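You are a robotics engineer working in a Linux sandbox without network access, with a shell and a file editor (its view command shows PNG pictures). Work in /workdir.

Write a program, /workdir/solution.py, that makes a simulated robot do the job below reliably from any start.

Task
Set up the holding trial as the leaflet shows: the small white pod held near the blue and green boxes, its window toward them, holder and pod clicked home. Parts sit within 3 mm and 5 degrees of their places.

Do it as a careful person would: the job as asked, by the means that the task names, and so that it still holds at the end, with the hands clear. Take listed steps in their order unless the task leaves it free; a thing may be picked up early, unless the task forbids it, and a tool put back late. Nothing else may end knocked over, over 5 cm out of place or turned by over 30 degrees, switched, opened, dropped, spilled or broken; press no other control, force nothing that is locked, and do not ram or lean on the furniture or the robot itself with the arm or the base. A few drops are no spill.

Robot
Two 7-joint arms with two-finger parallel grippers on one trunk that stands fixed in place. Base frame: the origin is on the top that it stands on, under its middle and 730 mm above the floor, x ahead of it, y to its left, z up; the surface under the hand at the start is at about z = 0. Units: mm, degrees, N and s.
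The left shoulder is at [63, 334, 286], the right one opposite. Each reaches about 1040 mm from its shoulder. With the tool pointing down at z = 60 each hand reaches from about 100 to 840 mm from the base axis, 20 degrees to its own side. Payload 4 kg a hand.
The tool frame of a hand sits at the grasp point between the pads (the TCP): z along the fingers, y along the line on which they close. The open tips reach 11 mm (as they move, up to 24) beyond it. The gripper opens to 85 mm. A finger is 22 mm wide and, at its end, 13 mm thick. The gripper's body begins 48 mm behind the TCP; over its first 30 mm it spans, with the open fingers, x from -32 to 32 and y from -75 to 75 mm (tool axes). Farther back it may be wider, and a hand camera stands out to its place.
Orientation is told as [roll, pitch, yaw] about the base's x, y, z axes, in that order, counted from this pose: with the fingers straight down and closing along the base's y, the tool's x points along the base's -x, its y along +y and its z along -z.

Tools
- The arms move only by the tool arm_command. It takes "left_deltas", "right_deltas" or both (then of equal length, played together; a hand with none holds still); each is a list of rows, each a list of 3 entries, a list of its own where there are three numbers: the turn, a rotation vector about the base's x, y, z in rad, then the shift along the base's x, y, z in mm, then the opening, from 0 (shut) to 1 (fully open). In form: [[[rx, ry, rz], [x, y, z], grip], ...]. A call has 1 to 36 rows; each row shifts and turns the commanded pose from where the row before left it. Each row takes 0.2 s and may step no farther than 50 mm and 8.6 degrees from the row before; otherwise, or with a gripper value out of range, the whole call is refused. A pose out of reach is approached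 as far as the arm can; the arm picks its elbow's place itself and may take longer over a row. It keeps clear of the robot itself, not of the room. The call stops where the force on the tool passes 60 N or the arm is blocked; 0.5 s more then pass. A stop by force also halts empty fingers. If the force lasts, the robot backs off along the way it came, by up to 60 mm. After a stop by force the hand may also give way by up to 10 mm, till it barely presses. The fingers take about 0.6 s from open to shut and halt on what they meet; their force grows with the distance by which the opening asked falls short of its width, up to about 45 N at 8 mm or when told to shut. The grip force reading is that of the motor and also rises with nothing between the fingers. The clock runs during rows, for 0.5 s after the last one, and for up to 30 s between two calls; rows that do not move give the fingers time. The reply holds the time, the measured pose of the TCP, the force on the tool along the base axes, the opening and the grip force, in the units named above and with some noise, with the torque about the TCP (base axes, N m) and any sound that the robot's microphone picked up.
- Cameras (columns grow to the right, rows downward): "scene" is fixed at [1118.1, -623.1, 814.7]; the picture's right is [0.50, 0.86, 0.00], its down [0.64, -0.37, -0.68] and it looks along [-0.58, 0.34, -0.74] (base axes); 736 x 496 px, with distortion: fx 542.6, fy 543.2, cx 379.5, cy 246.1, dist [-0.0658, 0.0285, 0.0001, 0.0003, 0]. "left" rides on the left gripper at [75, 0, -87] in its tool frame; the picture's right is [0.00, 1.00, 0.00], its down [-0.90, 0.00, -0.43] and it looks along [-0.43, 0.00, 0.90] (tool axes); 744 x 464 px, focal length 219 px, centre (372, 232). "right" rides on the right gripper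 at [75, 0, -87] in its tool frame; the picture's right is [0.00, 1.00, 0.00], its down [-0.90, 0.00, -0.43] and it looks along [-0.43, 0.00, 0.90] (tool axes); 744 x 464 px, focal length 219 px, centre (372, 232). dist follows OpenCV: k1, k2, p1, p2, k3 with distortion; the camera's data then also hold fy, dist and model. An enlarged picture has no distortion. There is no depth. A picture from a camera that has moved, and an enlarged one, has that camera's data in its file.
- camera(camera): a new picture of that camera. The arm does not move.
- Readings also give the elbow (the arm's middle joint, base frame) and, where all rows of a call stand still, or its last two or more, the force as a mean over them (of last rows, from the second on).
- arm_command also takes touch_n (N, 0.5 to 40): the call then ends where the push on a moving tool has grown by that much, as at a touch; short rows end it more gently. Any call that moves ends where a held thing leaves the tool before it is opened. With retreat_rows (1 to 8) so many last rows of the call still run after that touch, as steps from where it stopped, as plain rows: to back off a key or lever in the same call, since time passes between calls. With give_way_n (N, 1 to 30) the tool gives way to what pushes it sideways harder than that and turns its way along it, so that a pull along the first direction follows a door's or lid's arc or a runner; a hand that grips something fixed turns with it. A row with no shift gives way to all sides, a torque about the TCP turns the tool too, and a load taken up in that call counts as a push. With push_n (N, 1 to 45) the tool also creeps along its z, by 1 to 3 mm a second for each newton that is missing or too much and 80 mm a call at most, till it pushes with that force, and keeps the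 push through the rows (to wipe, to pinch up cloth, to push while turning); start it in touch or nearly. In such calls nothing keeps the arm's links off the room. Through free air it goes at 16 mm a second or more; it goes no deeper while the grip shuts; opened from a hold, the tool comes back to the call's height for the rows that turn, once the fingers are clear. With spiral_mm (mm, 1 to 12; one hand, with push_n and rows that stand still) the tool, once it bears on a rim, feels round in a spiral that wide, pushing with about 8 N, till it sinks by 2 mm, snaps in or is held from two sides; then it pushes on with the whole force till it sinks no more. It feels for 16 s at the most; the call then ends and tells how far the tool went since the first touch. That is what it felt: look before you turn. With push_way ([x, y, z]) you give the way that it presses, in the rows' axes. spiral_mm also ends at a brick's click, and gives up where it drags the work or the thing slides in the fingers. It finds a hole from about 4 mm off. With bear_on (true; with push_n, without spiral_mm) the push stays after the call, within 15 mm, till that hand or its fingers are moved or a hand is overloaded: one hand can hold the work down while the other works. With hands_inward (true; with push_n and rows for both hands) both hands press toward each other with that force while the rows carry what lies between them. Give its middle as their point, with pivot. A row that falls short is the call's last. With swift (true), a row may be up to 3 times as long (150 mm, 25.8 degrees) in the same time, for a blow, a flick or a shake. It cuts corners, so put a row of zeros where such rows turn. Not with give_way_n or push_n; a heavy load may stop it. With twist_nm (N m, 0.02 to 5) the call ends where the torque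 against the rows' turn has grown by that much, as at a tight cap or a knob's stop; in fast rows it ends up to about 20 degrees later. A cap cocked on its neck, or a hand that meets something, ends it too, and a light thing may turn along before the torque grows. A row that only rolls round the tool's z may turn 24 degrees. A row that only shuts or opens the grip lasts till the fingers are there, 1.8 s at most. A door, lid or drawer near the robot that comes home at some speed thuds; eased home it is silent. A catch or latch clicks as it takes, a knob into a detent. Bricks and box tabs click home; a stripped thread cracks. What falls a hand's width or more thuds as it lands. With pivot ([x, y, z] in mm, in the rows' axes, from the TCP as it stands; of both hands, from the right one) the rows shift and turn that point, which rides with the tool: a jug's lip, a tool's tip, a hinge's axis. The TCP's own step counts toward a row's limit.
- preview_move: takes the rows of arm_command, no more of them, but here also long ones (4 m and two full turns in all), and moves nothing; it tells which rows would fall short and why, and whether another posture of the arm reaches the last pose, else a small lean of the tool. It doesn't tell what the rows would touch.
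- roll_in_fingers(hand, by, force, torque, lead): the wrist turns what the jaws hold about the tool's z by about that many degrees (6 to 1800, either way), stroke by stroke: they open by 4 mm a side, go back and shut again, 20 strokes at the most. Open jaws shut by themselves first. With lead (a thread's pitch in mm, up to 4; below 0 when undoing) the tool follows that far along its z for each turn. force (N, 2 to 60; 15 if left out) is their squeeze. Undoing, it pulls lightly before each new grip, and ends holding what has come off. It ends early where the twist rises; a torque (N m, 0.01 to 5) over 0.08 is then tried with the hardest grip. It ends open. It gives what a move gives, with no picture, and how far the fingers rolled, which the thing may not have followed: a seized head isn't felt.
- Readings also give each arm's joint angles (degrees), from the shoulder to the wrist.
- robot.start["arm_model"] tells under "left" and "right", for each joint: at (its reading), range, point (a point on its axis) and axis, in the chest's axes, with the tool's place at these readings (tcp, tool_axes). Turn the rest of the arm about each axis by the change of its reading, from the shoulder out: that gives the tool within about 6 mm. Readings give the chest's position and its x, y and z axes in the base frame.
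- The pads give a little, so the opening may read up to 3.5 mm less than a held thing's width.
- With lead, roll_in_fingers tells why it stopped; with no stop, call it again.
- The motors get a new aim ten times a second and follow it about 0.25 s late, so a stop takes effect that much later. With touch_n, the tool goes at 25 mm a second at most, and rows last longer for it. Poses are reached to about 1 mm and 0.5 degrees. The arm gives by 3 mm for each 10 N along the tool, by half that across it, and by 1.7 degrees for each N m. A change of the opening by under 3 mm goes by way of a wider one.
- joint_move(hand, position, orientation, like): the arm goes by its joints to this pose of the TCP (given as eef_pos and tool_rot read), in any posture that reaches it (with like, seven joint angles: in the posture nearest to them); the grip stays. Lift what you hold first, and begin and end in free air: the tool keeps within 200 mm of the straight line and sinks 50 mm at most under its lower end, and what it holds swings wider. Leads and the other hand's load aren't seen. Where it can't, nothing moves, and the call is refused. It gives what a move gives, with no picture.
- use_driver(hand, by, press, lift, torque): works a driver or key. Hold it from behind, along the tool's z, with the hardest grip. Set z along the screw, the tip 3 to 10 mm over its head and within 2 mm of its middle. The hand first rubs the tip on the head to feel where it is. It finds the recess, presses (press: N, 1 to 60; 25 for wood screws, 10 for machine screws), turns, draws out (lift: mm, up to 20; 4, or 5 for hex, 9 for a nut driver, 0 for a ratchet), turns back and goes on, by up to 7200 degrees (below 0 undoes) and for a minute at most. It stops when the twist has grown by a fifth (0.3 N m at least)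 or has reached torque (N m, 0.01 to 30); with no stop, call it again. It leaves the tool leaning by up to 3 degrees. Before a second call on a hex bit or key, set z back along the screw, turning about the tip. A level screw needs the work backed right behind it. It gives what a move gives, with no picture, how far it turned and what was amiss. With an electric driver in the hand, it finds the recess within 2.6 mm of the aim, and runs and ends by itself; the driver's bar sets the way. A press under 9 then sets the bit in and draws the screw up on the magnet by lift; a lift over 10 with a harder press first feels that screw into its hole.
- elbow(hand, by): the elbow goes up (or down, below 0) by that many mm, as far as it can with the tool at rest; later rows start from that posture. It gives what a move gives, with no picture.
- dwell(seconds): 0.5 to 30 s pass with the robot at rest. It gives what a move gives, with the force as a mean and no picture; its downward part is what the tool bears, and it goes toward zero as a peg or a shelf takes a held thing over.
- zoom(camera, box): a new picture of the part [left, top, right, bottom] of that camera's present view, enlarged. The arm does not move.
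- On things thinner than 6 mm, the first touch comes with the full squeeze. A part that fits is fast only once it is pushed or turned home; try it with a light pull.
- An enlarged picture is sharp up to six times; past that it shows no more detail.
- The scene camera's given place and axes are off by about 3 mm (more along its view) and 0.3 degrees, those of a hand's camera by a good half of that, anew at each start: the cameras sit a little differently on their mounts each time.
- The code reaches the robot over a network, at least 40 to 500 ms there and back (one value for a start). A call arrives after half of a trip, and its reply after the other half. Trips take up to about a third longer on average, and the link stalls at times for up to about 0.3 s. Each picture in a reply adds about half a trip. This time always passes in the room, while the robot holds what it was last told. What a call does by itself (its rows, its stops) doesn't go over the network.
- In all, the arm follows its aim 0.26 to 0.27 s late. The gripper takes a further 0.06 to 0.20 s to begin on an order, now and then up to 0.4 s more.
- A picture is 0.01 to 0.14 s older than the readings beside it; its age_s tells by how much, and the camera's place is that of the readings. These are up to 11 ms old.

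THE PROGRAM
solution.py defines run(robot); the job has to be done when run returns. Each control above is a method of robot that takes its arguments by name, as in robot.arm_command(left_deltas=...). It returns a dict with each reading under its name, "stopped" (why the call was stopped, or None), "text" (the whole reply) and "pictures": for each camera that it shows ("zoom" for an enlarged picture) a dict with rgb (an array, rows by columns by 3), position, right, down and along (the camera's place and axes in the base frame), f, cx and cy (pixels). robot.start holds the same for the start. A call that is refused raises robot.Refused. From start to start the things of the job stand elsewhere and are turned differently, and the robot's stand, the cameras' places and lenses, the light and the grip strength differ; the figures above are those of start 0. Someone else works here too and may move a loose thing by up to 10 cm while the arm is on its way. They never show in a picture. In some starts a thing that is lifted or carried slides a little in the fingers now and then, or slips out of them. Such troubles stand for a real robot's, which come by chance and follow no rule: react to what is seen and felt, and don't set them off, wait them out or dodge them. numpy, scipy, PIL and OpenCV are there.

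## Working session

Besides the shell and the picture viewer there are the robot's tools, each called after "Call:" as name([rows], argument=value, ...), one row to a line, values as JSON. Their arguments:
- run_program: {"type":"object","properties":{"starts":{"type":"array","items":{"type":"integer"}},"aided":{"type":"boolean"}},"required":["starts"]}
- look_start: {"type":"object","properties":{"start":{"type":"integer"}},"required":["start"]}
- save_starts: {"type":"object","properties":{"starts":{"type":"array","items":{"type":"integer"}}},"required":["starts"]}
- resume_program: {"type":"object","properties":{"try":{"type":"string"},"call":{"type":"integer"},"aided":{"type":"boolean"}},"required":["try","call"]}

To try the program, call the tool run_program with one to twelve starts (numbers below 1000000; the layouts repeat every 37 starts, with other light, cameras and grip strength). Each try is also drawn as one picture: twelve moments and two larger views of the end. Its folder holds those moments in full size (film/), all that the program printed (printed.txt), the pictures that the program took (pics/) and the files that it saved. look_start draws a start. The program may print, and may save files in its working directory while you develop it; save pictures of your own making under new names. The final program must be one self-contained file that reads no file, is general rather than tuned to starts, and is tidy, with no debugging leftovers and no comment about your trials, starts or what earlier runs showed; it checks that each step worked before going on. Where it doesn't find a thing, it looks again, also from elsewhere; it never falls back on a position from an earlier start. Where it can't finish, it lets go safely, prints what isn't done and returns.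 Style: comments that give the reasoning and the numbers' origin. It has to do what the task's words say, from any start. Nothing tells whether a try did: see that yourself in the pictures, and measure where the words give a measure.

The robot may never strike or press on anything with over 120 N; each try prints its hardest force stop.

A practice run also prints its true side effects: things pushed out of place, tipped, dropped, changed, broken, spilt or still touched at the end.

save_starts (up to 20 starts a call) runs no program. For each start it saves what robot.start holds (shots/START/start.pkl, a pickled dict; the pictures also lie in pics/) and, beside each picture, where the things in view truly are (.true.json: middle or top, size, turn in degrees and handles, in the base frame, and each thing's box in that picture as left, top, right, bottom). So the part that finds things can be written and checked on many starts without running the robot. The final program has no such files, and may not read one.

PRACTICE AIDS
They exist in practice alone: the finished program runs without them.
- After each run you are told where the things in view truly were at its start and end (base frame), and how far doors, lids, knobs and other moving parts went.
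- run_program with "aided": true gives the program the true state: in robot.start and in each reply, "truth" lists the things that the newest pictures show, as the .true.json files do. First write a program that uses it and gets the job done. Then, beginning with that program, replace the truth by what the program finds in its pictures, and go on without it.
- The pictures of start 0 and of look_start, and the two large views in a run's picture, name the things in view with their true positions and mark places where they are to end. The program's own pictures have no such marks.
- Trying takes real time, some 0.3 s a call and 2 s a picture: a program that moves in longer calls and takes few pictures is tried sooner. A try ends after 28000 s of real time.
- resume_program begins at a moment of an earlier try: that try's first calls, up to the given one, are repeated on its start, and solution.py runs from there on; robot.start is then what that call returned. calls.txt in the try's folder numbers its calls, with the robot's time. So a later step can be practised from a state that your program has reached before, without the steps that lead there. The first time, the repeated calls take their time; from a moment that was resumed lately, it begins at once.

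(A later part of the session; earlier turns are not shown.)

View /workdir/v.png

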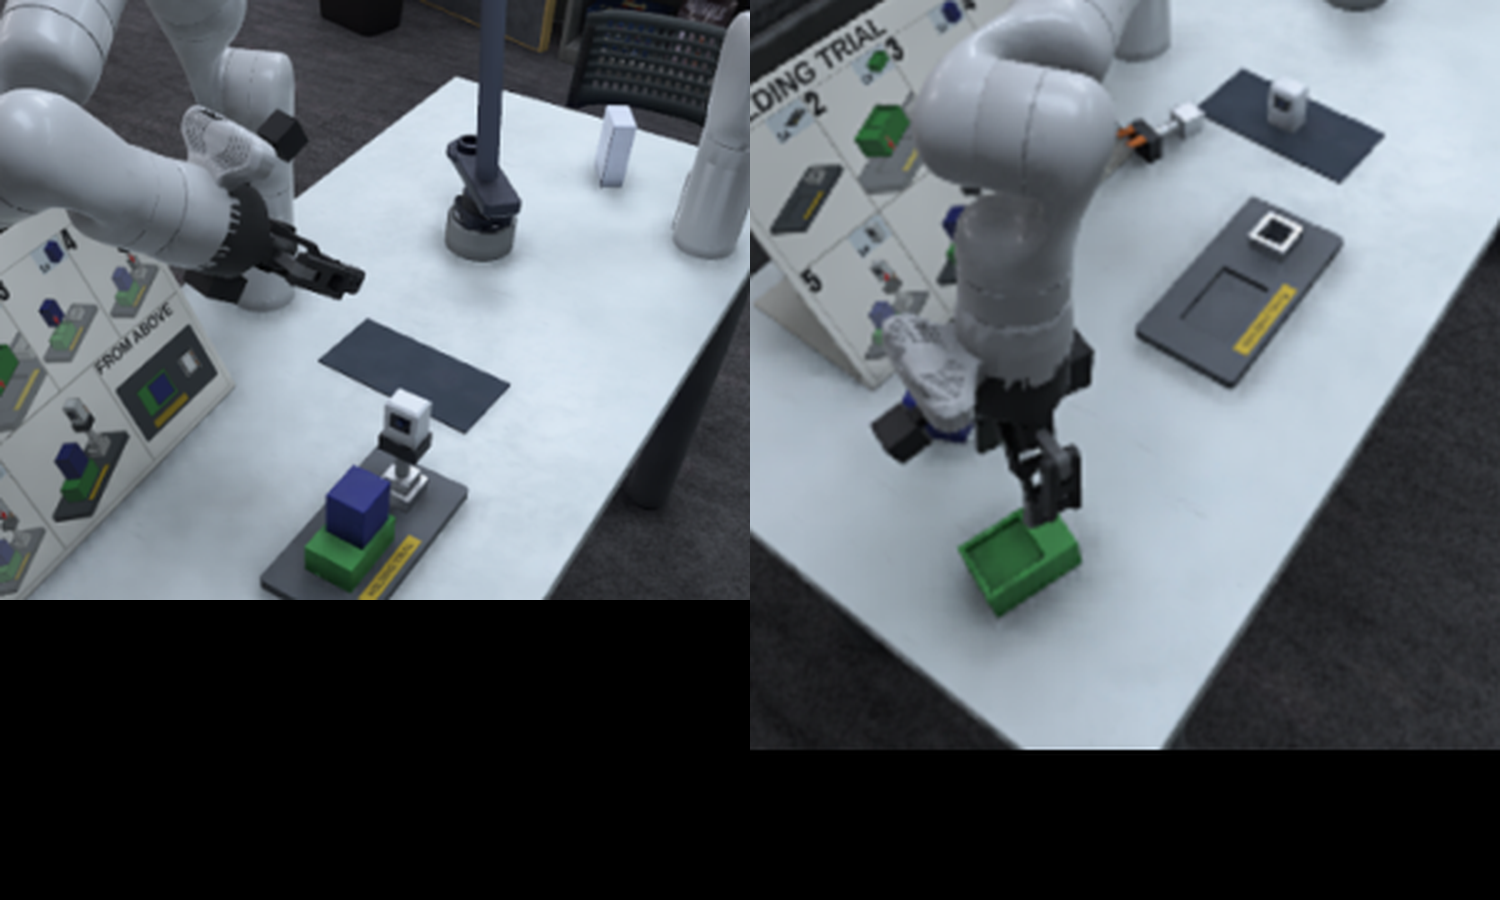

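```bash
cd /workdir && wc -l src/*.py && cat src/10_geometry.py src/20_shapes.py
```

```text
  159 src/10_geometry.py
  209 src/20_shapes.py
  360 src/30_vision.py
   63 src/40_kinematics.py
  248 src/50_planning.py
  138 src/60_arm.py
  404 src/70_job.py
 1581 total
"""Set up the holding trial as its leaflet shows.

The green box goes into the plate's pocket, the blue box into the green one's, the holder
into the plate's socket and the pod into the holder's cup. All four end up turned like the
plate, so that the pod's window faces the boxes.

The right arm does the work. Things are found by fitting their known edges and colours to
pictures. Each part is looked at before it is gripped, in the hand and after it is let go;
a part that lies, or is out of easy reach, is first set down upright on a free spot.

Units are mm, degrees, N and s. A pose is a 4 x 4 matrix in the base frame.
"""
import contextlib
import functools
import itertools
import re

import cv2
import numpy as np
from scipy import ndimage
from scipy.spatial.transform import Rotation

X, Y, Z = np.eye(3)


class Setback(Exception):
    """A step did not work out; the caller looks again and tries anew."""


# ---------------------------------------------------------------------------- geometry

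def unit(v):
    return v / (np.linalg.norm(v, axis=-1, keepdims=True) + 1e-12)


def turn(axis, degrees):
    """Rotation matrix, or a stack of them for several angles."""
    return Rotation.from_rotvec(np.multiply.outer(np.radians(degrees), axis)).as_matrix()


def frame(rotation=np.eye(3), place=(0, 0, 0)):
    """Pose, or a stack of poses, from rotations and places."""
    rotation, place = np.asarray(rotation, float), np.asarray(place, float)
    pose = np.zeros(np.broadcast_shapes(rotation.shape[:-2], place.shape[:-1]) + (4, 4))
    pose[..., :3, :3], pose[..., :3, 3], pose[..., 3, 3] = rotation, place, 1
    return pose


def inverse(pose):
    return np.linalg.inv(pose)


def moved(pose, shift):
    """The pose shifted along the base's axes."""
    return frame(place=shift) @ pose


def apply(pose, points):
    points = np.asarray(points, float)
    if points.ndim == 1:
        return pose[..., :3, :3] @ points + pose[..., :3, 3]
    return points @ np.swapaxes(pose[..., :3, :3], -1, -2) + pose[..., None, :3, 3]


def twisted(vector, about=(0, 0, 0)):
    """The small motion (rotation vector in rad, then shift) about a point, as a pose."""
    rotation = Rotation.from_rotvec(vector[..., :3]).as_matrix()
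    return frame(rotation, vector[..., 3:] + about - rotation @ np.asarray(about, float))


def turn_between(start, end):
    """Rotation vector (rad, base axes) that turns one pose into the other."""
    change = end[..., :3, :3] @ np.swapaxes(start[..., :3, :3], -1, -2)
    return Rotation.from_matrix(change).as_rotvec()


def angle_between(start, end):
    return np.degrees(np.linalg.norm(turn_between(start, end), axis=-1))


def line(start, end, step):
    """Poses after start up to end, at most step mm and 7 degrees apart."""
    change = np.r_[turn_between(start, end), end[:3, 3] - start[:3, 3]]
    count = int(np.ceil(max(np.linalg.norm(change[3:]) / step, angle_between(start, end) / 7, 1)))
    return twisted(np.outer(np.arange(1, count + 1) / count, change), start[:3, 3]) @ start


def box(x, y, z):
    """A box as its lowest and highest corner; a single number is a half width."""
    return np.array([(-s, s) if np.isscalar(s) else sorted(s) for s in (x, y, z)], float).T


def corners(solid):
    return np.array(list(itertools.product(*solid.T)))


def hull(boxes):
    """The one box round several, as a set of boxes."""
    return np.array([[boxes[:, 0].min(0), boxes[:, 1].max(0)]])


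def lowest(poses, boxes):
    """The height of the boxes' lowest corner at each pose."""
    up, middle, half = poses[..., 2, :3], boxes.mean(1), (boxes[:, 1] - boxes[:, 0]) / 2
    return (up @ middle.T - abs(up) @ half.T).min(-1) + poses[..., 2, 3]


def widened(boxes, margin):
    return boxes + [[-margin], [margin]]


def pierced(points, eye, boxes):
    """Whether the sight line from each point to the eye passes through one of the boxes."""
    points = np.asarray(points, np.float32)
    way = (eye - points).astype(np.float32)
    way[np.abs(way) < 1e-6] = 1e-6
    hit = np.zeros(points.shape[:-1], bool)
    for low, high in np.asarray(boxes, np.float32):
        a, b = (low - points) / way, (high - points) / way
        near, far = np.minimum(a, b), np.maximum(a, b)
        enter = np.maximum(np.maximum(near[..., 0], near[..., 1]), near[..., 2])
        leave = np.minimum(np.minimum(far[..., 0], far[..., 1]), far[..., 2])
        hit |= (leave > enter) & (leave > 0) & (enter < 1)
    return hit


def hidden(points, eyes, solids):
    """The same for solids, each given as its pose and its boxes."""
    points, eyes = np.broadcast_arrays(points, eyes)
    hit = np.zeros(points.shape[:-1], bool)
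    for pose, boxes in solids:
        ends, starts = ((v[~hit] - pose[:3, 3]) @ pose[:3, :3] for v in (points, eyes))
        behind = pierced(ends, starts, hull(boxes))
        behind[behind] = pierced(ends[behind], starts[behind], boxes)
        hit[~hit] = behind
    return hit


def gap(poses, boxes, other_pose, other_boxes):
    """Least gap between two sets of boxes, for each pose of the first; below 0 if they overlap.

    By the separating axis theorem: it is the widest gap along the 15 axes of a pair.
    """
    own = (inverse(other_pose) @ poses).astype(np.float32)
    sides = np.swapaxes(own[:, :3, :3], 1, 2)
    fixed = np.broadcast_to(np.eye(3, dtype=np.float32), sides.shape)
    crossed = np.cross(sides[:, :, None], fixed[:, None]).reshape(-1, 9, 3)
    crossed[np.linalg.norm(crossed, axis=2) < 1e-3] = Z
    axes = np.concatenate([sides, fixed, unit(crossed)], axis=1)

    def spans(directions, solids):
        low, high = solids.astype(np.float32).transpose(1, 2, 0)
        return directions @ (high + low) / 2, abs(directions) @ (high - low) / 2

    middle, half = spans(axes @ own[:, :3, :3], boxes)
    other_middle, other_half = spans(axes, other_boxes)
    middle = middle + axes @ own[:, :3, 3:]
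    apart = abs(middle[..., None] - other_middle[:, :, None]) - half[..., None]
    return (apart - other_half[:, :, None]).max(1).min((1, 2))
# ------------------------------------------------------------------------------ shapes
# Sizes are measured from enlarged pictures. Each part's frame has its origin in the middle
# of its underside, z up, and x toward the socket's end of the plate when it is in place.

ROUNDING = 0.3  # Edges are rounded by about 1 mm, so they show 0.3 mm inside the sharp box.


def outline(solid, axis, side, skip=0.0):
    """The four edges of one face of a box, each shortened by skip at both ends."""
    a, b = [k for k in range(3) if k != axis]
    edges = []
    for along, across in ((a, b), (b, a)):
        for end in (0, 1):
            edge = solid.copy()
            edge[:, axis], edge[:, across] = solid[side, axis], solid[end, across]
            edge[:, along] += (skip, -skip)
            edges.append(edge)
    return edges


def posts(solid):
    """The four upright edges of a box."""
    return list(corners(solid).reshape(4, 2, 3))


def cage(solid, inset=ROUNDING):
    """All twelve edges of a box."""
    solid = widened(solid, -inset)
    return outline(solid, 2, 0) + outline(solid, 2, 1) + posts(solid)


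def hollowed(solid, hole):
    """The floor and the four walls that a hole from above leaves of a box."""
    pieces = []
    for axis, side in ((2, 0), (0, 0), (0, 1), (1, 0), (1, 1)):
        piece = solid.copy()
        piece[1 - side, axis] = hole[side, axis]
        pieces.append(piece)
    return pieces


def speckles(solid, colour):
    """Four spots of a colour on each face of a box."""
    middle, half = solid.mean(0), (solid[1] - solid[0]) / 2
    return [(middle + half * np.roll((side, a, b), axis), colour)
            for axis in range(3) for side in (-1, 1) for a in (-0.6, 0.6) for b in (-0.6, 0.6)]


def along_edges(edges, spacing):
    """Points on the edges, clear of the corners, and the edges' directions there."""
    points, ways = [], []
    for start, end in np.array(edges, float):
        count = max(1, round(np.linalg.norm(end - start) / spacing))
        shares = 0.08 + 0.84 * (np.arange(count) + 0.5) / count
        points += [start + (end - start) * share for share in shares]
        ways += [unit(end - start)] * count
    return np.array(points), np.array(ways)


UPRIGHT = [np.eye(3)]
LYING = [turn(axis, angle) for axis in (X, Y) for angle in (90, -90)]
ANY_FACE = UPRIGHT + LYING + [turn(X, 180)]
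HALF_TURNS = [np.eye(3), turn(Z, 180), turn(X, 180), turn(Y, 180)]


class Shape:
    """What a thing looks like, and the room it takes.

    boxes: its solid. edges: the lines it shows. spots: points with their colour.
    key: the colour that gives it away and the point where that is. rests: how it can lie.
    alike: turns about its middle after which it looks similar. same: those that change nothing.
    grips: the axes along which the fingers may close, each with the box that they then hold.
    """

    def __init__(self, name, boxes, edges, spots, key, rests=UPRIGHT, alike=UPRIGHT,
                 same=UPRIGHT, grips=()):
        self.name, self.boxes, self.rests, self.grips = name, np.array(boxes), rests, grips
        self.key_colour, self.key_point = key[0], np.array(key[1], float)
        self.bounds = hull(self.boxes)[0]
        self.middle = self.bounds.mean(0)
        self.radius = np.linalg.norm(self.bounds[1] - self.middle)
        self.alike, self.same = (np.array([frame(r, self.middle - r @ self.middle) for r in turns])
                                 for turns in (alike, same))
        self.sparse = along_edges(edges, self.radius / 5)
        self.spacing = min(self.radius / 25, 6)
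        self.dense = along_edges(edges, self.spacing)
        self.spots = np.array([point for point, _ in spots], float)
        self.spot_colours = np.array([colour for _, colour in spots])

    def resting(self, rotations, floor=0.0):
        """Poses with these rotations, the middle over the origin, the lowest corner on a floor."""
        places = -rotations @ self.middle
        places[..., 2] = floor - lowest(frame(rotations), self.boxes)
        return frame(rotations, places)

    def error(self, pose, goal):
        """Distance and angle from a pose to the nearest one that counts as the goal."""
        distance = np.linalg.norm(apply(pose, self.middle) - apply(goal, self.middle))
        return distance, angle_between(pose, goal @ self.same).min()


def plate_shape():
    slab, pocket = box(115, 60, (0, 15.5)), box((-78.6, 6.6), 28.6, (9, 15.5))
    collar, socket = box((44, 88), 22, (15.5, 34)), box((50.5, 81.5), 15.5, (16, 34))
    label = box((-80, 20), (-54, -38), (15.5, 15.5))
    rim = widened(collar, -ROUNDING)
    edges = (outline(slab, 2, 1, skip=8) + outline(pocket, 2, 1) + outline(rim, 2, 1, skip=2)
             + outline(socket, 2, 1) + outline(label, 2, 1))
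    spots = [((x, y, 16), "yellow") for x in (-76, -55, -30, -5, 16) for y in (-52, -40)]
    spots += [((x, y, 16), "dark") for x in (-100, 30, 102) for y in (-45, 0, 45)]
    return Shape("plate", hollowed(slab, pocket) + hollowed(collar, socket), edges, spots,
                 key=("yellow", (-30, -46, 16)))


def green_shape():
    body, pocket = box(42, 28, (0, 42)), box((-13.6, 37.6), 22.6, (34, 42))
    # It is too long to grip end to end, but the pocket's thick wall can be pinched that way.
    wall, solid_end = box((-42, -13.6), 22.6, (34, 42)), box((-42, -13.6), 28, (0, 42))
    return Shape("green box", hollowed(body, pocket), cage(body) + cage(pocket, 0),
                 speckles(body, "green"), key=("green", (0, 0, 21)), rests=ANY_FACE,
                 alike=HALF_TURNS, grips=[(0, wall), (1, body), (2, solid_end)])


def blue_shape():
    body = box(25, 22, (0, 62))
    return Shape("blue box", [body], cage(body), speckles(body, "blue"),
                 key=("blue", (0, 0, 31)), rests=UPRIGHT + LYING[::2], same=HALF_TURNS,
                 grips=[(0, body), (1, body), (2, body)])


def holder_shape():
    foot, stem = box(15, 15, (0, 32)), box(6.5, 6.5, (32, 71))
    cup, well = box(17.5, 22.5, (71, 90)), box(14.4, 19.4, (76, 90))
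    tabs = [box((14.4, 18.4), (6 * side, 16 * side), (90, 113)) for side in (1, -1)]
    edges = cage(foot) + cage(cup) + outline(well, 2, 1)
    spots = speckles(cup, "black")
    for tab in tabs:
        shank = tab - [[0, 0, 0], [0, 0, 6]]  # The last 6 mm taper to an edge at the back.
        edges += posts(shank) + outline(tab, 0, 1)[1:2]
        spots += speckles(shank, "orange")[:8]
    return Shape("holder", [foot, stem] + hollowed(cup, well) + tabs, edges, spots,
                 key=("orange", (16, 0, 101)), rests=UPRIGHT + LYING, alike=HALF_TURNS[:2],
                 grips=[(0, cup), (1, cup)])


def pod_shape():
    body, top = box(14, 19, (0, 57)), box(11.3, 16.3, (57, 60))
    window = box((-14, -14), 12, (31.5, 50))
    spots = [(point, "white") for point, _ in speckles(body, "white")
             if point[0] > -14 or point[2] < 28]
    for y, z in itertools.product((-8, 8), (35, 41, 47)):
        # Where the window would be if the pod were turned, it is white.
        spots += [((-14, y, z), "black"), ((14, y, z), "white"), ((14, y, 60 - z), "white")]
    spots += [((x, y, 60), "white") for x in (-7, 7) for y in (-10, 10)]
    # Only its lower edges are rounded.
    edges = (outline(widened(body, -ROUNDING), 2, 0) + posts(body) + outline(body, 2, 1)
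             + outline(top, 2, 1) + outline(window, 0, 0))
    return Shape("pod", [body, top], edges, spots, key=("pale corner", (0, 0, 30)),
                 rests=ANY_FACE, alike=HALF_TURNS, grips=[(0, body), (1, body)])


def leaflet_shape():
    """A board that leans back at 60 degrees; x runs along its foot and y up its face."""
    board, top_view = box(210, (3, 303), (-4, 0)), box((58, 196), (31, 103), (0, 0))
    rules = [((-202, y, 0), (202, y, 0)) for y in (142, 274)]
    rules += [((x, low, 0), (x, high, 0)) for x, low, high in
              ((-100, 9, 274), (52, 9, 142), (0, 142, 274), (100, 142, 274))]
    drawn = {"green": [(-62, 205), (-38, 208), (-46, 48), (89, 67), (-15, 260)],
             "blue": [(114, 67), (-34, 78), (42, 217), (83, 260)],
             "dark": [(68, 67), (142, 85), (185, 42), (-172, 186), (-72, 36)],
             "white": [(-175, 105), (-70, 115), (125, 19), (120, 290), (-165, 228), (20, 25)]}
    spots = [((x, y, 0), colour) for colour, places in drawn.items() for x, y in places]
    prop = [box(190, (50, 190), (-85, -4)), box(190, (80, 130), (-135, -4))]
    return Shape("leaflet", [board] + prop, outline(board, 2, 1) + outline(top_view, 2, 1) + rules,
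                 spots, key=("green", (-50, 205, 0)), rests=[turn(X, 60)])


PLATE, LEAFLET = plate_shape(), leaflet_shape()
GREEN, BLUE, HOLDER, POD = green_shape(), blue_shape(), holder_shape(), pod_shape()

# The leaflet's steps in their order: what each part goes into, and its origin's place there.
SEATS = {GREEN: (PLATE, (-36, 0, 9)), BLUE: (GREEN, (12, 0, 34)),
         HOLDER: (PLATE, (66, 0, 16)), POD: (HOLDER, (0, 0, 75.7))}
DEPTHS = {GREEN: 6.5, BLUE: 8, HOLDER: 18, POD: 14.3}  # From each seat's rim to its floor.
PARTS = list(SEATS)
CLICKING = (HOLDER, POD)

WIDEST = 85.0


def finger_reach(width):
    """How far the tips stand beyond the TCP; the fingers swing forward as they shut."""
    return 24 - 13 * (width / WIDEST) ** 3


def gripper_boxes(width):
    """The gripper in its tool frame, measured from pictures of it. The pads come first."""
    half, tip = width / 2, finger_reach(width)
    fingers = [(11, half, half + 13, tip - 38, tip),  # pad
               (15, half, half + 33, tip - 60, tip - 38),  # knuckle
               (18, max(half - 18, 0), half + 10, -80, tip - 52),  # inner link
               (14, 55, 75, -105, -37)]  # outer link
    boxes = [box(x, (side * y0, side * y1), (z0, z1))
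             for x, y0, y1, z0, z1 in fingers for side in (1, -1)]
    return np.array(boxes + [box(22, 42, (-105, -48)),  # palm
                             box(46, 46, (-310, -105)),  # body and wrist
                             box((-53, -30), 18, (-122, -84)),  # box opposite the camera
                             box((40, 83), 46, (-166, -137)),  # bracket over the camera
                             box((40, 99), 17, (-124, -85))])  # camera
```

```bash
cd /workdir && cat src/30_vision.py
```

```text
# ------------------------------------------------------------------------------ vision

FAINT = 0.06  # Contrast (log of brightness, over three channels) of an edge that half counts.
RANDOM = np.random.default_rng(0)

# Leeways: how far a pose is likely off, in degrees about and then mm along the thing's axes.
LOOSE = (10, 10, 10, 10, 10, 10)
SNUG = (0.6, 0.6, 1, 1, 1, 0.4)


def camera_pose(picture):
    """A camera's frame has x to the picture's right, y down it and z along the view."""
    axes = np.array([picture["right"], picture["down"], picture["along"]], float).T
    return frame(Rotation.from_matrix(axes).as_matrix(), picture["position"])


def white_of(rgb):
    """The table's colour: the bright end of the pixels that are close to grey."""
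    pixels = rgb.reshape(-1, 3).astype(float)
    pixels = pixels[pixels.max(1) < 1.45 * pixels.min(1)]
    light = pixels.sum(1)
    return np.median(pixels[light >= np.percentile(light, 75)], axis=0)


def ramp(value, low, high):
    return np.clip((value - low) / (high - low), 0, 1)


class View:
    """A picture with its camera's pose. blinds: (pose, boxes) of the robot's parts in view."""

    def __init__(self, picture, camera, white, blinds=()):
        self.camera, self.white, self.blinds = camera, white, list(blinds)
        self.f, self.centre = picture["f"], np.array([picture["cx"], picture["cy"]])
        self.rgb = np.ascontiguousarray(picture["rgb"])
        self.size = np.array(self.rgb.shape[1::-1])
        # In the logarithm a step counts by its ratio, in shade as in light.
        self.log = cv2.GaussianBlur(np.log(self.rgb.astype(np.float32) + 15), (0, 0), 0.7)
        self.maps = {}

    @property
    def eye(self):
        return self.camera[:3, 3]

    def local(self, points):
        return (points - self.eye) @ self.camera[:3, :3]

    def project(self, points):
        local = self.local(points)
        return local[..., :2] / np.maximum(local[..., 2:], 1e-3) * self.f + self.centre

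    def scale(self, points):
        """Pixels to a millimetre at these points."""
        return self.f / np.maximum(self.local(points)[..., 2], 30)

    def sees(self, points, others):
        """Whether the points are in the picture and not behind the robot or the other things."""
        pixels = self.project(points)
        seen = ((pixels > 2) & (pixels < self.size - 2)).all(-1)
        # Right beside another thing, an edge can't be told from that thing's own.
        others = [(pose, widened(boxes, 2.5)) for pose, boxes in others]
        seen[seen] = ~hidden(points[seen], self.eye, self.blinds + others)
        return seen

    def sees_on(self, shape, poses, points, others):
        """The same for points of a thing at each of its poses, where it may hide them itself."""
        eyes = apply(inverse(poses), self.eye)[..., None, :]
        points = np.broadcast_to(points, poses.shape[:-2] + points.shape)
        core = widened(shape.boxes, -1.5 * ROUNDING)  # Or the boxes would hide their own edges.
        return self.sees(apply(poses, points), others) & ~pierced(points, eyes, core)

    def lookup(self, image, points, shifts=np.zeros((1, 3))):
        """The map's values at the points (all but the last axis), for each shift of them."""
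        local = self.local(points).astype(np.float32)
        shifts = (shifts @ self.camera[:3, :3]).astype(np.float32)
        x, y, z = (local[..., k, None] + shifts[:, k] for k in range(3))
        z = np.float32(self.f) / np.maximum(z, 1)
        u = np.clip(x * z + np.float32(self.centre[0]), 0, self.size[0] - 1).astype(np.int32)
        v = np.clip(y * z + np.float32(self.centre[1]), 0, self.size[1] - 1).astype(np.int32)
        return image.ravel().take(v * np.int32(self.size[0]) + u)

    def directions(self, blur):
        """Edges as complex numbers: size up to 1 by contrast, angle twice that of their normal.

        Doubling the angle makes an edge the same whichever of its sides is the brighter.
        """
        step = max(0, round(2 * np.log2(blur / 0.7)))
        if step not in self.maps:
            blur = 0.7 * 2 ** (step / 2)
            smooth = cv2.GaussianBlur(self.log, (0, 0), blur * 0.7)
            dv, du = np.gradient(smooth * np.float32(2.5 * blur), axis=(0, 1))
            slope = du + 1j * dv
            field = (slope ** 2).sum(2) / ((abs(slope) ** 2).sum(2) + FAINT ** 2)
            self.maps[step] = field.astype(np.complex64)
        return self.maps[step]

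    def colour(self, name):
        """How well each pixel shows the colour (0 to 1), with the table's colour as white."""
        if name not in self.maps:
            smooth = cv2.GaussianBlur(self.rgb.astype(np.float32), (0, 0), 0.8)
            r, g, b = np.moveaxis(smooth / self.white + 0.04, 2, 0)
            light = (r + g + b) / 3
            tint = np.maximum(np.maximum(r, g), b) / np.minimum(np.minimum(r, g), b)
            grey = ramp(tint, 1.6, 1.3)
            rules = {"green": lambda: ramp(g / np.maximum(r, b), 1.15, 1.35),
                     "blue": lambda: ramp(b / np.maximum(r, g), 1.25, 1.5),
                     "orange": lambda: ramp(r / np.maximum(g, b), 1.25, 1.55),
                     "yellow": lambda: ramp(np.minimum(r, g) / b, 1.3, 1.7) * ramp(r / g, 1.7, 1.4),
                     "black": lambda: ramp(light, 0.55, 0.35),
                     "dark": lambda: ramp(light, 0.8, 0.62) * grey,
                     "white": lambda: ramp(light, 0.4, 0.58) * grey,
                     "pale corner": self.pale_corners}
            self.maps[name] = rules[name]().astype(np.float32)
        return self.maps[name]

    def pale_corners(self):
        """Marks a white thing on the white table: light, with edges of several directions."""
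        span = 14 * self.scale(self.eye * (1, 1, 0) + self.camera[:3, 2] * (1, 1, 0))
        field = self.directions(1.0)
        strength = ndimage.gaussian_filter(abs(field), span)
        one_way = abs(ndimage.gaussian_filter(field, span))
        white = ndimage.gaussian_filter(self.colour("white"), span)
        return ramp(strength - one_way, 0.03, 0.4) * ramp(white, 0.45, 0.75)

    def normals(self, points, ways):
        """Unit normals in the picture of edges through these points."""
        along = unit(self.project(points + 0.1 * ways) - self.project(points))
        return along[..., ::-1] * (-1, 1)

    def nearest_edges(self, points, ways, reach):
        """Seeks an edge across each given one, within reach (mm).

        Returns how far off it lies (mm), the way (base axes) in which the point must move
        to get there, and a weight by the contrast found.
        """
        pixels, normal = self.project(points), self.normals(points, ways)
        scale = self.scale(points)
        span = max(2, int(np.ceil(reach * np.median(scale))))
        steps = np.arange(-span - 2, span + 3)
        profile = 0
        for aside in (-1.5, 0, 1.5):
            line = pixels + aside * normal[:, ::-1] * (-1, 1) - 0.5
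            at = (line[:, None] + normal[:, None] * steps[:, None]).astype(np.float32)
            profile += cv2.remap(self.log, at, None, cv2.INTER_LINEAR,
                                 borderMode=cv2.BORDER_REPLICATE) / 3
        slope = np.linalg.norm(profile[:, 2:] - profile[:, :-2], axis=2)
        before, here, after = slope[:, :-2], slope[:, 1:-1], slope[:, 2:]
        steps = steps[2:-2]
        # A faint edge close by beats a strong one at the end of the reach.
        worth = here / (here + 2 * FAINT) * np.exp(-(steps / span) ** 2)
        worth *= (here >= before) & (here >= after)
        pick = np.arange(len(points)), worth.argmax(1)
        bend = np.minimum(before[pick] - 2 * here[pick] + after[pick], -1e-6)
        offset = steps[pick[1]] + np.clip((before[pick] - after[pick]) / (2 * bend), -0.5, 0.5)
        weight = (worth[pick] > 0) * here[pick] ** 2 / (here[pick] ** 2 + FAINT ** 2)
        depthward = -(normal * (pixels - self.centre)).sum(1) / self.f
        return offset / scale, np.c_[normal, depthward] @ self.camera[:3, :3].T, weight


def tally(shape, poses, views, others, blur, shifts=np.zeros((1, 3)), dense=False):
    """Counts what the views show of the thing at each pose and each shift of it.

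    Returns how many edge points are there within about blur (mm), how many should be,
    and the same two counts for the spots' colours.
    """
    points, ways = shape.dense if dense else shape.sparse
    edges, colours = np.zeros((2, len(poses), len(shifts)))
    edges_due, colours_due = np.zeros((2, len(poses), 1))
    placed, spots = apply(poses, points), apply(poses, shape.spots)
    placed_ways = ways @ np.swapaxes(poses[:, :3, :3], 1, 2)
    for view in views:
        seen = view.sees_on(shape, poses, points, others)
        if not seen.any():
            continue
        field = view.directions(blur * np.median(view.scale(placed[seen])))
        normal = view.normals(placed[seen], placed_ways[seen]) @ (1, -1j)
        found = view.lookup(field, placed[seen], shifts)
        found = (found * (normal[:, None] ** 2).astype(np.complex64)).real
        ends = np.cumsum(seen.sum(1))
        sums = np.vstack([np.zeros(len(shifts)), np.cumsum(np.maximum(found, -0.2), axis=0)])
        edges += sums[ends] - sums[ends - seen.sum(1)]
        edges_due += seen.sum(1, keepdims=True)
        seen = view.sees_on(shape, poses, shape.spots, others)
        colours_due += seen.sum(1, keepdims=True)
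        for name in set(shape.spot_colours):
            own = shape.spot_colours == name
            found = view.lookup(view.colour(name), spots[:, own], shifts)
            colours += (found * seen[:, own, None]).sum(1)
    return edges, edges_due, colours, colours_due


def match(counts, points):
    """The share of the edges times the share of the colours that are there, from 0 to 1."""
    edges, edges_due, colours, colours_due = counts
    # The added terms hold down a pose at which next to nothing could be seen.
    return edges / (edges_due + 0.06 * len(points)) * (colours + 0.25) / (colours_due + 0.5)


def rate(shape, poses, views, others, blur, shifts):
    return match(tally(shape, poses, views, others, blur, shifts), shape.sparse[0])


class Fit:
    """A pose of a thing, and how well the views bear it out.

    match says whether the thing is there. evidence chooses between poses that look alike:
    each mm of edge counts for the pose if it is there and against it if not, a spot as 10 mm.
    """

    def __init__(self, shape, pose, views, others):
        counts = [count.item() for count in tally(shape, pose[None], views, others, 0.4, dense=True)]
        edges, edges_due, colours, colours_due = counts
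        self.pose, self.match = pose, match(counts, shape.dense[0])
        self.in_view = edges_due / len(shape.dense[0])
        self.evidence = (edges - 0.3 * edges_due) * shape.spacing + (colours - 0.8 * colours_due) * 10


def refine(shape, pose, views, others, reaches, leeway, mount=False):
    """Fits the pose to the nearest edges by least squares, with a reach that narrows.

    With mount, the camera's place on the hand is fitted too; the views are corrected and
    the correction is returned with the pose.
    """
    start, change = pose, np.zeros(12)
    spread = np.r_[np.radians(leeway[:3]), leeway[3:], np.radians([0.2] * 3), [1.5] * 3]
    cameras, free = [view.camera for view in views], 12 if mount else 6
    for reach in reaches:
        slopes, offsets, weights = [], [], []
        for view in views:
            seen = view.sees_on(shape, pose, shape.dense[0], others)
            if seen.sum() < 5:
                continue
            own, ways = shape.dense[0][seen], shape.dense[1][seen]
            points = apply(pose, own)
            offset, way, weight = view.nearest_edges(points, ways @ pose[:3, :3].T, reach)
            by_thing, by_camera = way @ pose[:3, :3], -way @ view.camera[:3, :3]
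            slopes.append(np.c_[np.cross(own - shape.middle, by_thing), by_thing,
                                np.cross(view.local(points), by_camera), by_camera])
            offsets.append(offset)
            # An edge is good to about 0.3 mm and half a pixel, and five neighbours err alike.
            weights.append(weight / (0.3 ** 2 + (0.5 / view.scale(points)) ** 2) / 5)
        if not slopes:
            break
        slope, offset, weight = (np.concatenate(v) for v in (slopes, offsets, weights))
        slope, prior, step = slope[:, :free], 1 / spread[:free] ** 2, np.zeros(free)
        for _ in range(4):
            trusted = slope.T * weight / (1 + ((offset - slope @ step) / (0.35 * reach)) ** 2)
            step = np.linalg.solve(trusted @ slope + np.diag(prior),
                                   trusted @ offset - prior * change[:free])
        change[:free] += step
        pose = start @ twisted(change[:6], shape.middle)
        for view, camera in zip(views, cameras):
            view.camera = camera @ twisted(change[6:])
    return (pose, twisted(change[6:])) if mount else pose


def flat_grid(half_width, pitch):
    line = np.arange(-half_width, half_width + pitch / 2, pitch)
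    return np.array([(x, y, 0) for x in line for y in line])


def sightings(shape, views, others, places, floors, count):
    """Those of the places (on the table) over which the views agree on the key colour."""
    heights = apply(shape.resting(np.array(shape.rests)), shape.key_point)[:, 2]
    # The blur, 6 mm, covers the cameras' errors and peaks in the middle of a patch.
    images = [cv2.GaussianBlur(view.colour(shape.key_colour), (0, 0), 6 * view.f / view.eye[2])
              for view in views]
    best = np.zeros(len(places))
    for height in np.unique(np.round(np.add.outer(heights, floors), -1)):
        points, total, votes = places + height * Z, 0, 0
        for view, image in zip(views, images):
            seen = view.sees(points, others)
            total += seen * np.log(view.lookup(image, points)[:, 0] + 0.01)
            votes += seen
        agreed = np.exp(total / np.maximum(votes, 1)) * np.minimum(votes / 2, 1) ** 2
        best = np.maximum(best, agreed)
    found = []
    while len(found) < count and best.max() > 0.03:
        near = np.linalg.norm(places - places[best.argmax()], axis=1) < 0.8 * min(shape.radius, 50)
        found.append(np.average(places[near], axis=0, weights=best[near] ** 2))
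        best[near] = 0
    return found


def bare_table(views, others, places):
    """Those of the places that are white table for 70 mm all round."""
    points, white, votes = places[:, None] + flat_grid(70, 35), 0, 0
    for view in views:
        seen = view.sees(points, others)
        white += seen * view.lookup(view.colour("white"), points)[..., 0]
        votes += seen
    return places[(white > 0.7 * votes).all(1)]


def search(shape, views, others, keys, floors=(0,), guesses=(), askew=False):
    """Fits of the thing with its key point over one of the keys, the best first.

    Every way to rest (with askew, any turn at all) is tried in a grid of places. The best
    few and the guesses are tipped at random, since a thing may lean, and fitted to the edges.
    """
    pitch = 4 if shape.radius < 200 else 7
    headings = np.linspace(0, 360, int(6.3 * shape.radius / (2.2 * pitch)), endpoint=False)
    rotations = np.array([turn(Z, headings) @ rest for rest in shape.rests]).reshape(-1, 3, 3)
    if askew:
        rotations = Rotation.random(1500, RANDOM).as_matrix()
    grid, rough = flat_grid(5 * pitch, pitch), []
    for key, floor in itertools.product(keys, floors):
        poses = shape.resting(rotations, floor)
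        poses = moved(poses, (key - apply(poses, shape.key_point)) * (1, 1, 0))
        for batch in np.array_split(poses, len(poses) // 200 + 1):
            scores = rate(shape, batch, views, others, 0.55 * pitch, grid)
            rough += zip(scores.max(1), moved(batch, grid[scores.argmax(1)]))
    chosen = []
    for _, pose in sorted(rough, key=lambda entry: -entry[0]):
        if len(chosen) == 4 + len(keys):
            break
        fresh = all(np.hypot(*shape.error(pose, other @ alike)) > 22
                    for other in chosen for alike in shape.alike)
        if fresh and fits_in(shape, pose, others, 8):
            chosen.append(pose)
    leeway = {LEAFLET: (1, 1, 1, 10, 10, 10), PLATE: (0.3, 0.3, 10, 10, 10, 1)}.get(shape, LOOSE)
    fits = []
    for pose in chosen + list(guesses):
        if shape in PARTS:
            pose = jiggle(shape, pose, views, others, (8, 8, 5, 3, 3, 4))
        pose = refine(shape, pose, views, others, np.array([1.2, 0.8, 0.5]) * pitch, leeway)
        fits += variants(shape, pose, views, others, leeway)
    return sorted(fits, key=lambda fit: -fit.evidence)


def variants(shape, pose, views, others, leeway):
    """Fits close to the pose and to those that look like it, the best first."""
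    poses = [refine(shape, variant, views, others, (3, 2, 1.2, 0.8), leeway)
             for variant in pose @ shape.alike]
    fits = [Fit(shape, pose, views, others) for pose in poses if fits_in(shape, pose, others, 6)]
    return sorted(fits, key=lambda fit: -fit.evidence)


def fits_in(shape, pose, others, slack):
    """Whether the thing, give or take slack mm, is neither in the table nor in another thing."""
    return lowest(pose, shape.boxes) > -slack and all(
        gap(pose[None], shape.boxes, *solid)[0] > -slack for solid in others)


def jiggle(shape, pose, views, others, spread, axes=np.eye(3)):
    """The best of random poses round this one, in rounds that narrow.

    spread: degrees about, then mm along the given axes.
    """
    spread = np.r_[np.radians(spread[:3]), spread[3:]]
    for narrow, blur in ((1, 2.0), (0.6, 1.6), (0.35, 1.1)):
        changes = RANDOM.normal(size=(150, 6)) * spread * narrow
        changes[0] = 0
        changes = np.c_[changes[:, :3] @ axes.T, changes[:, 3:] @ axes.T]
        poses = twisted(changes, apply(pose, shape.middle)) @ pose
        shifts = np.vstack([np.zeros(3), RANDOM.normal(size=(24, 3)) * spread[3:] * narrow]) @ axes.T
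        scores = rate(shape, poses, views, others, blur, shifts)
        best, shift = np.unravel_index(scores.argmax(), scores.shape)
        pose = moved(poses[best], shifts[shift])
    return pose
```

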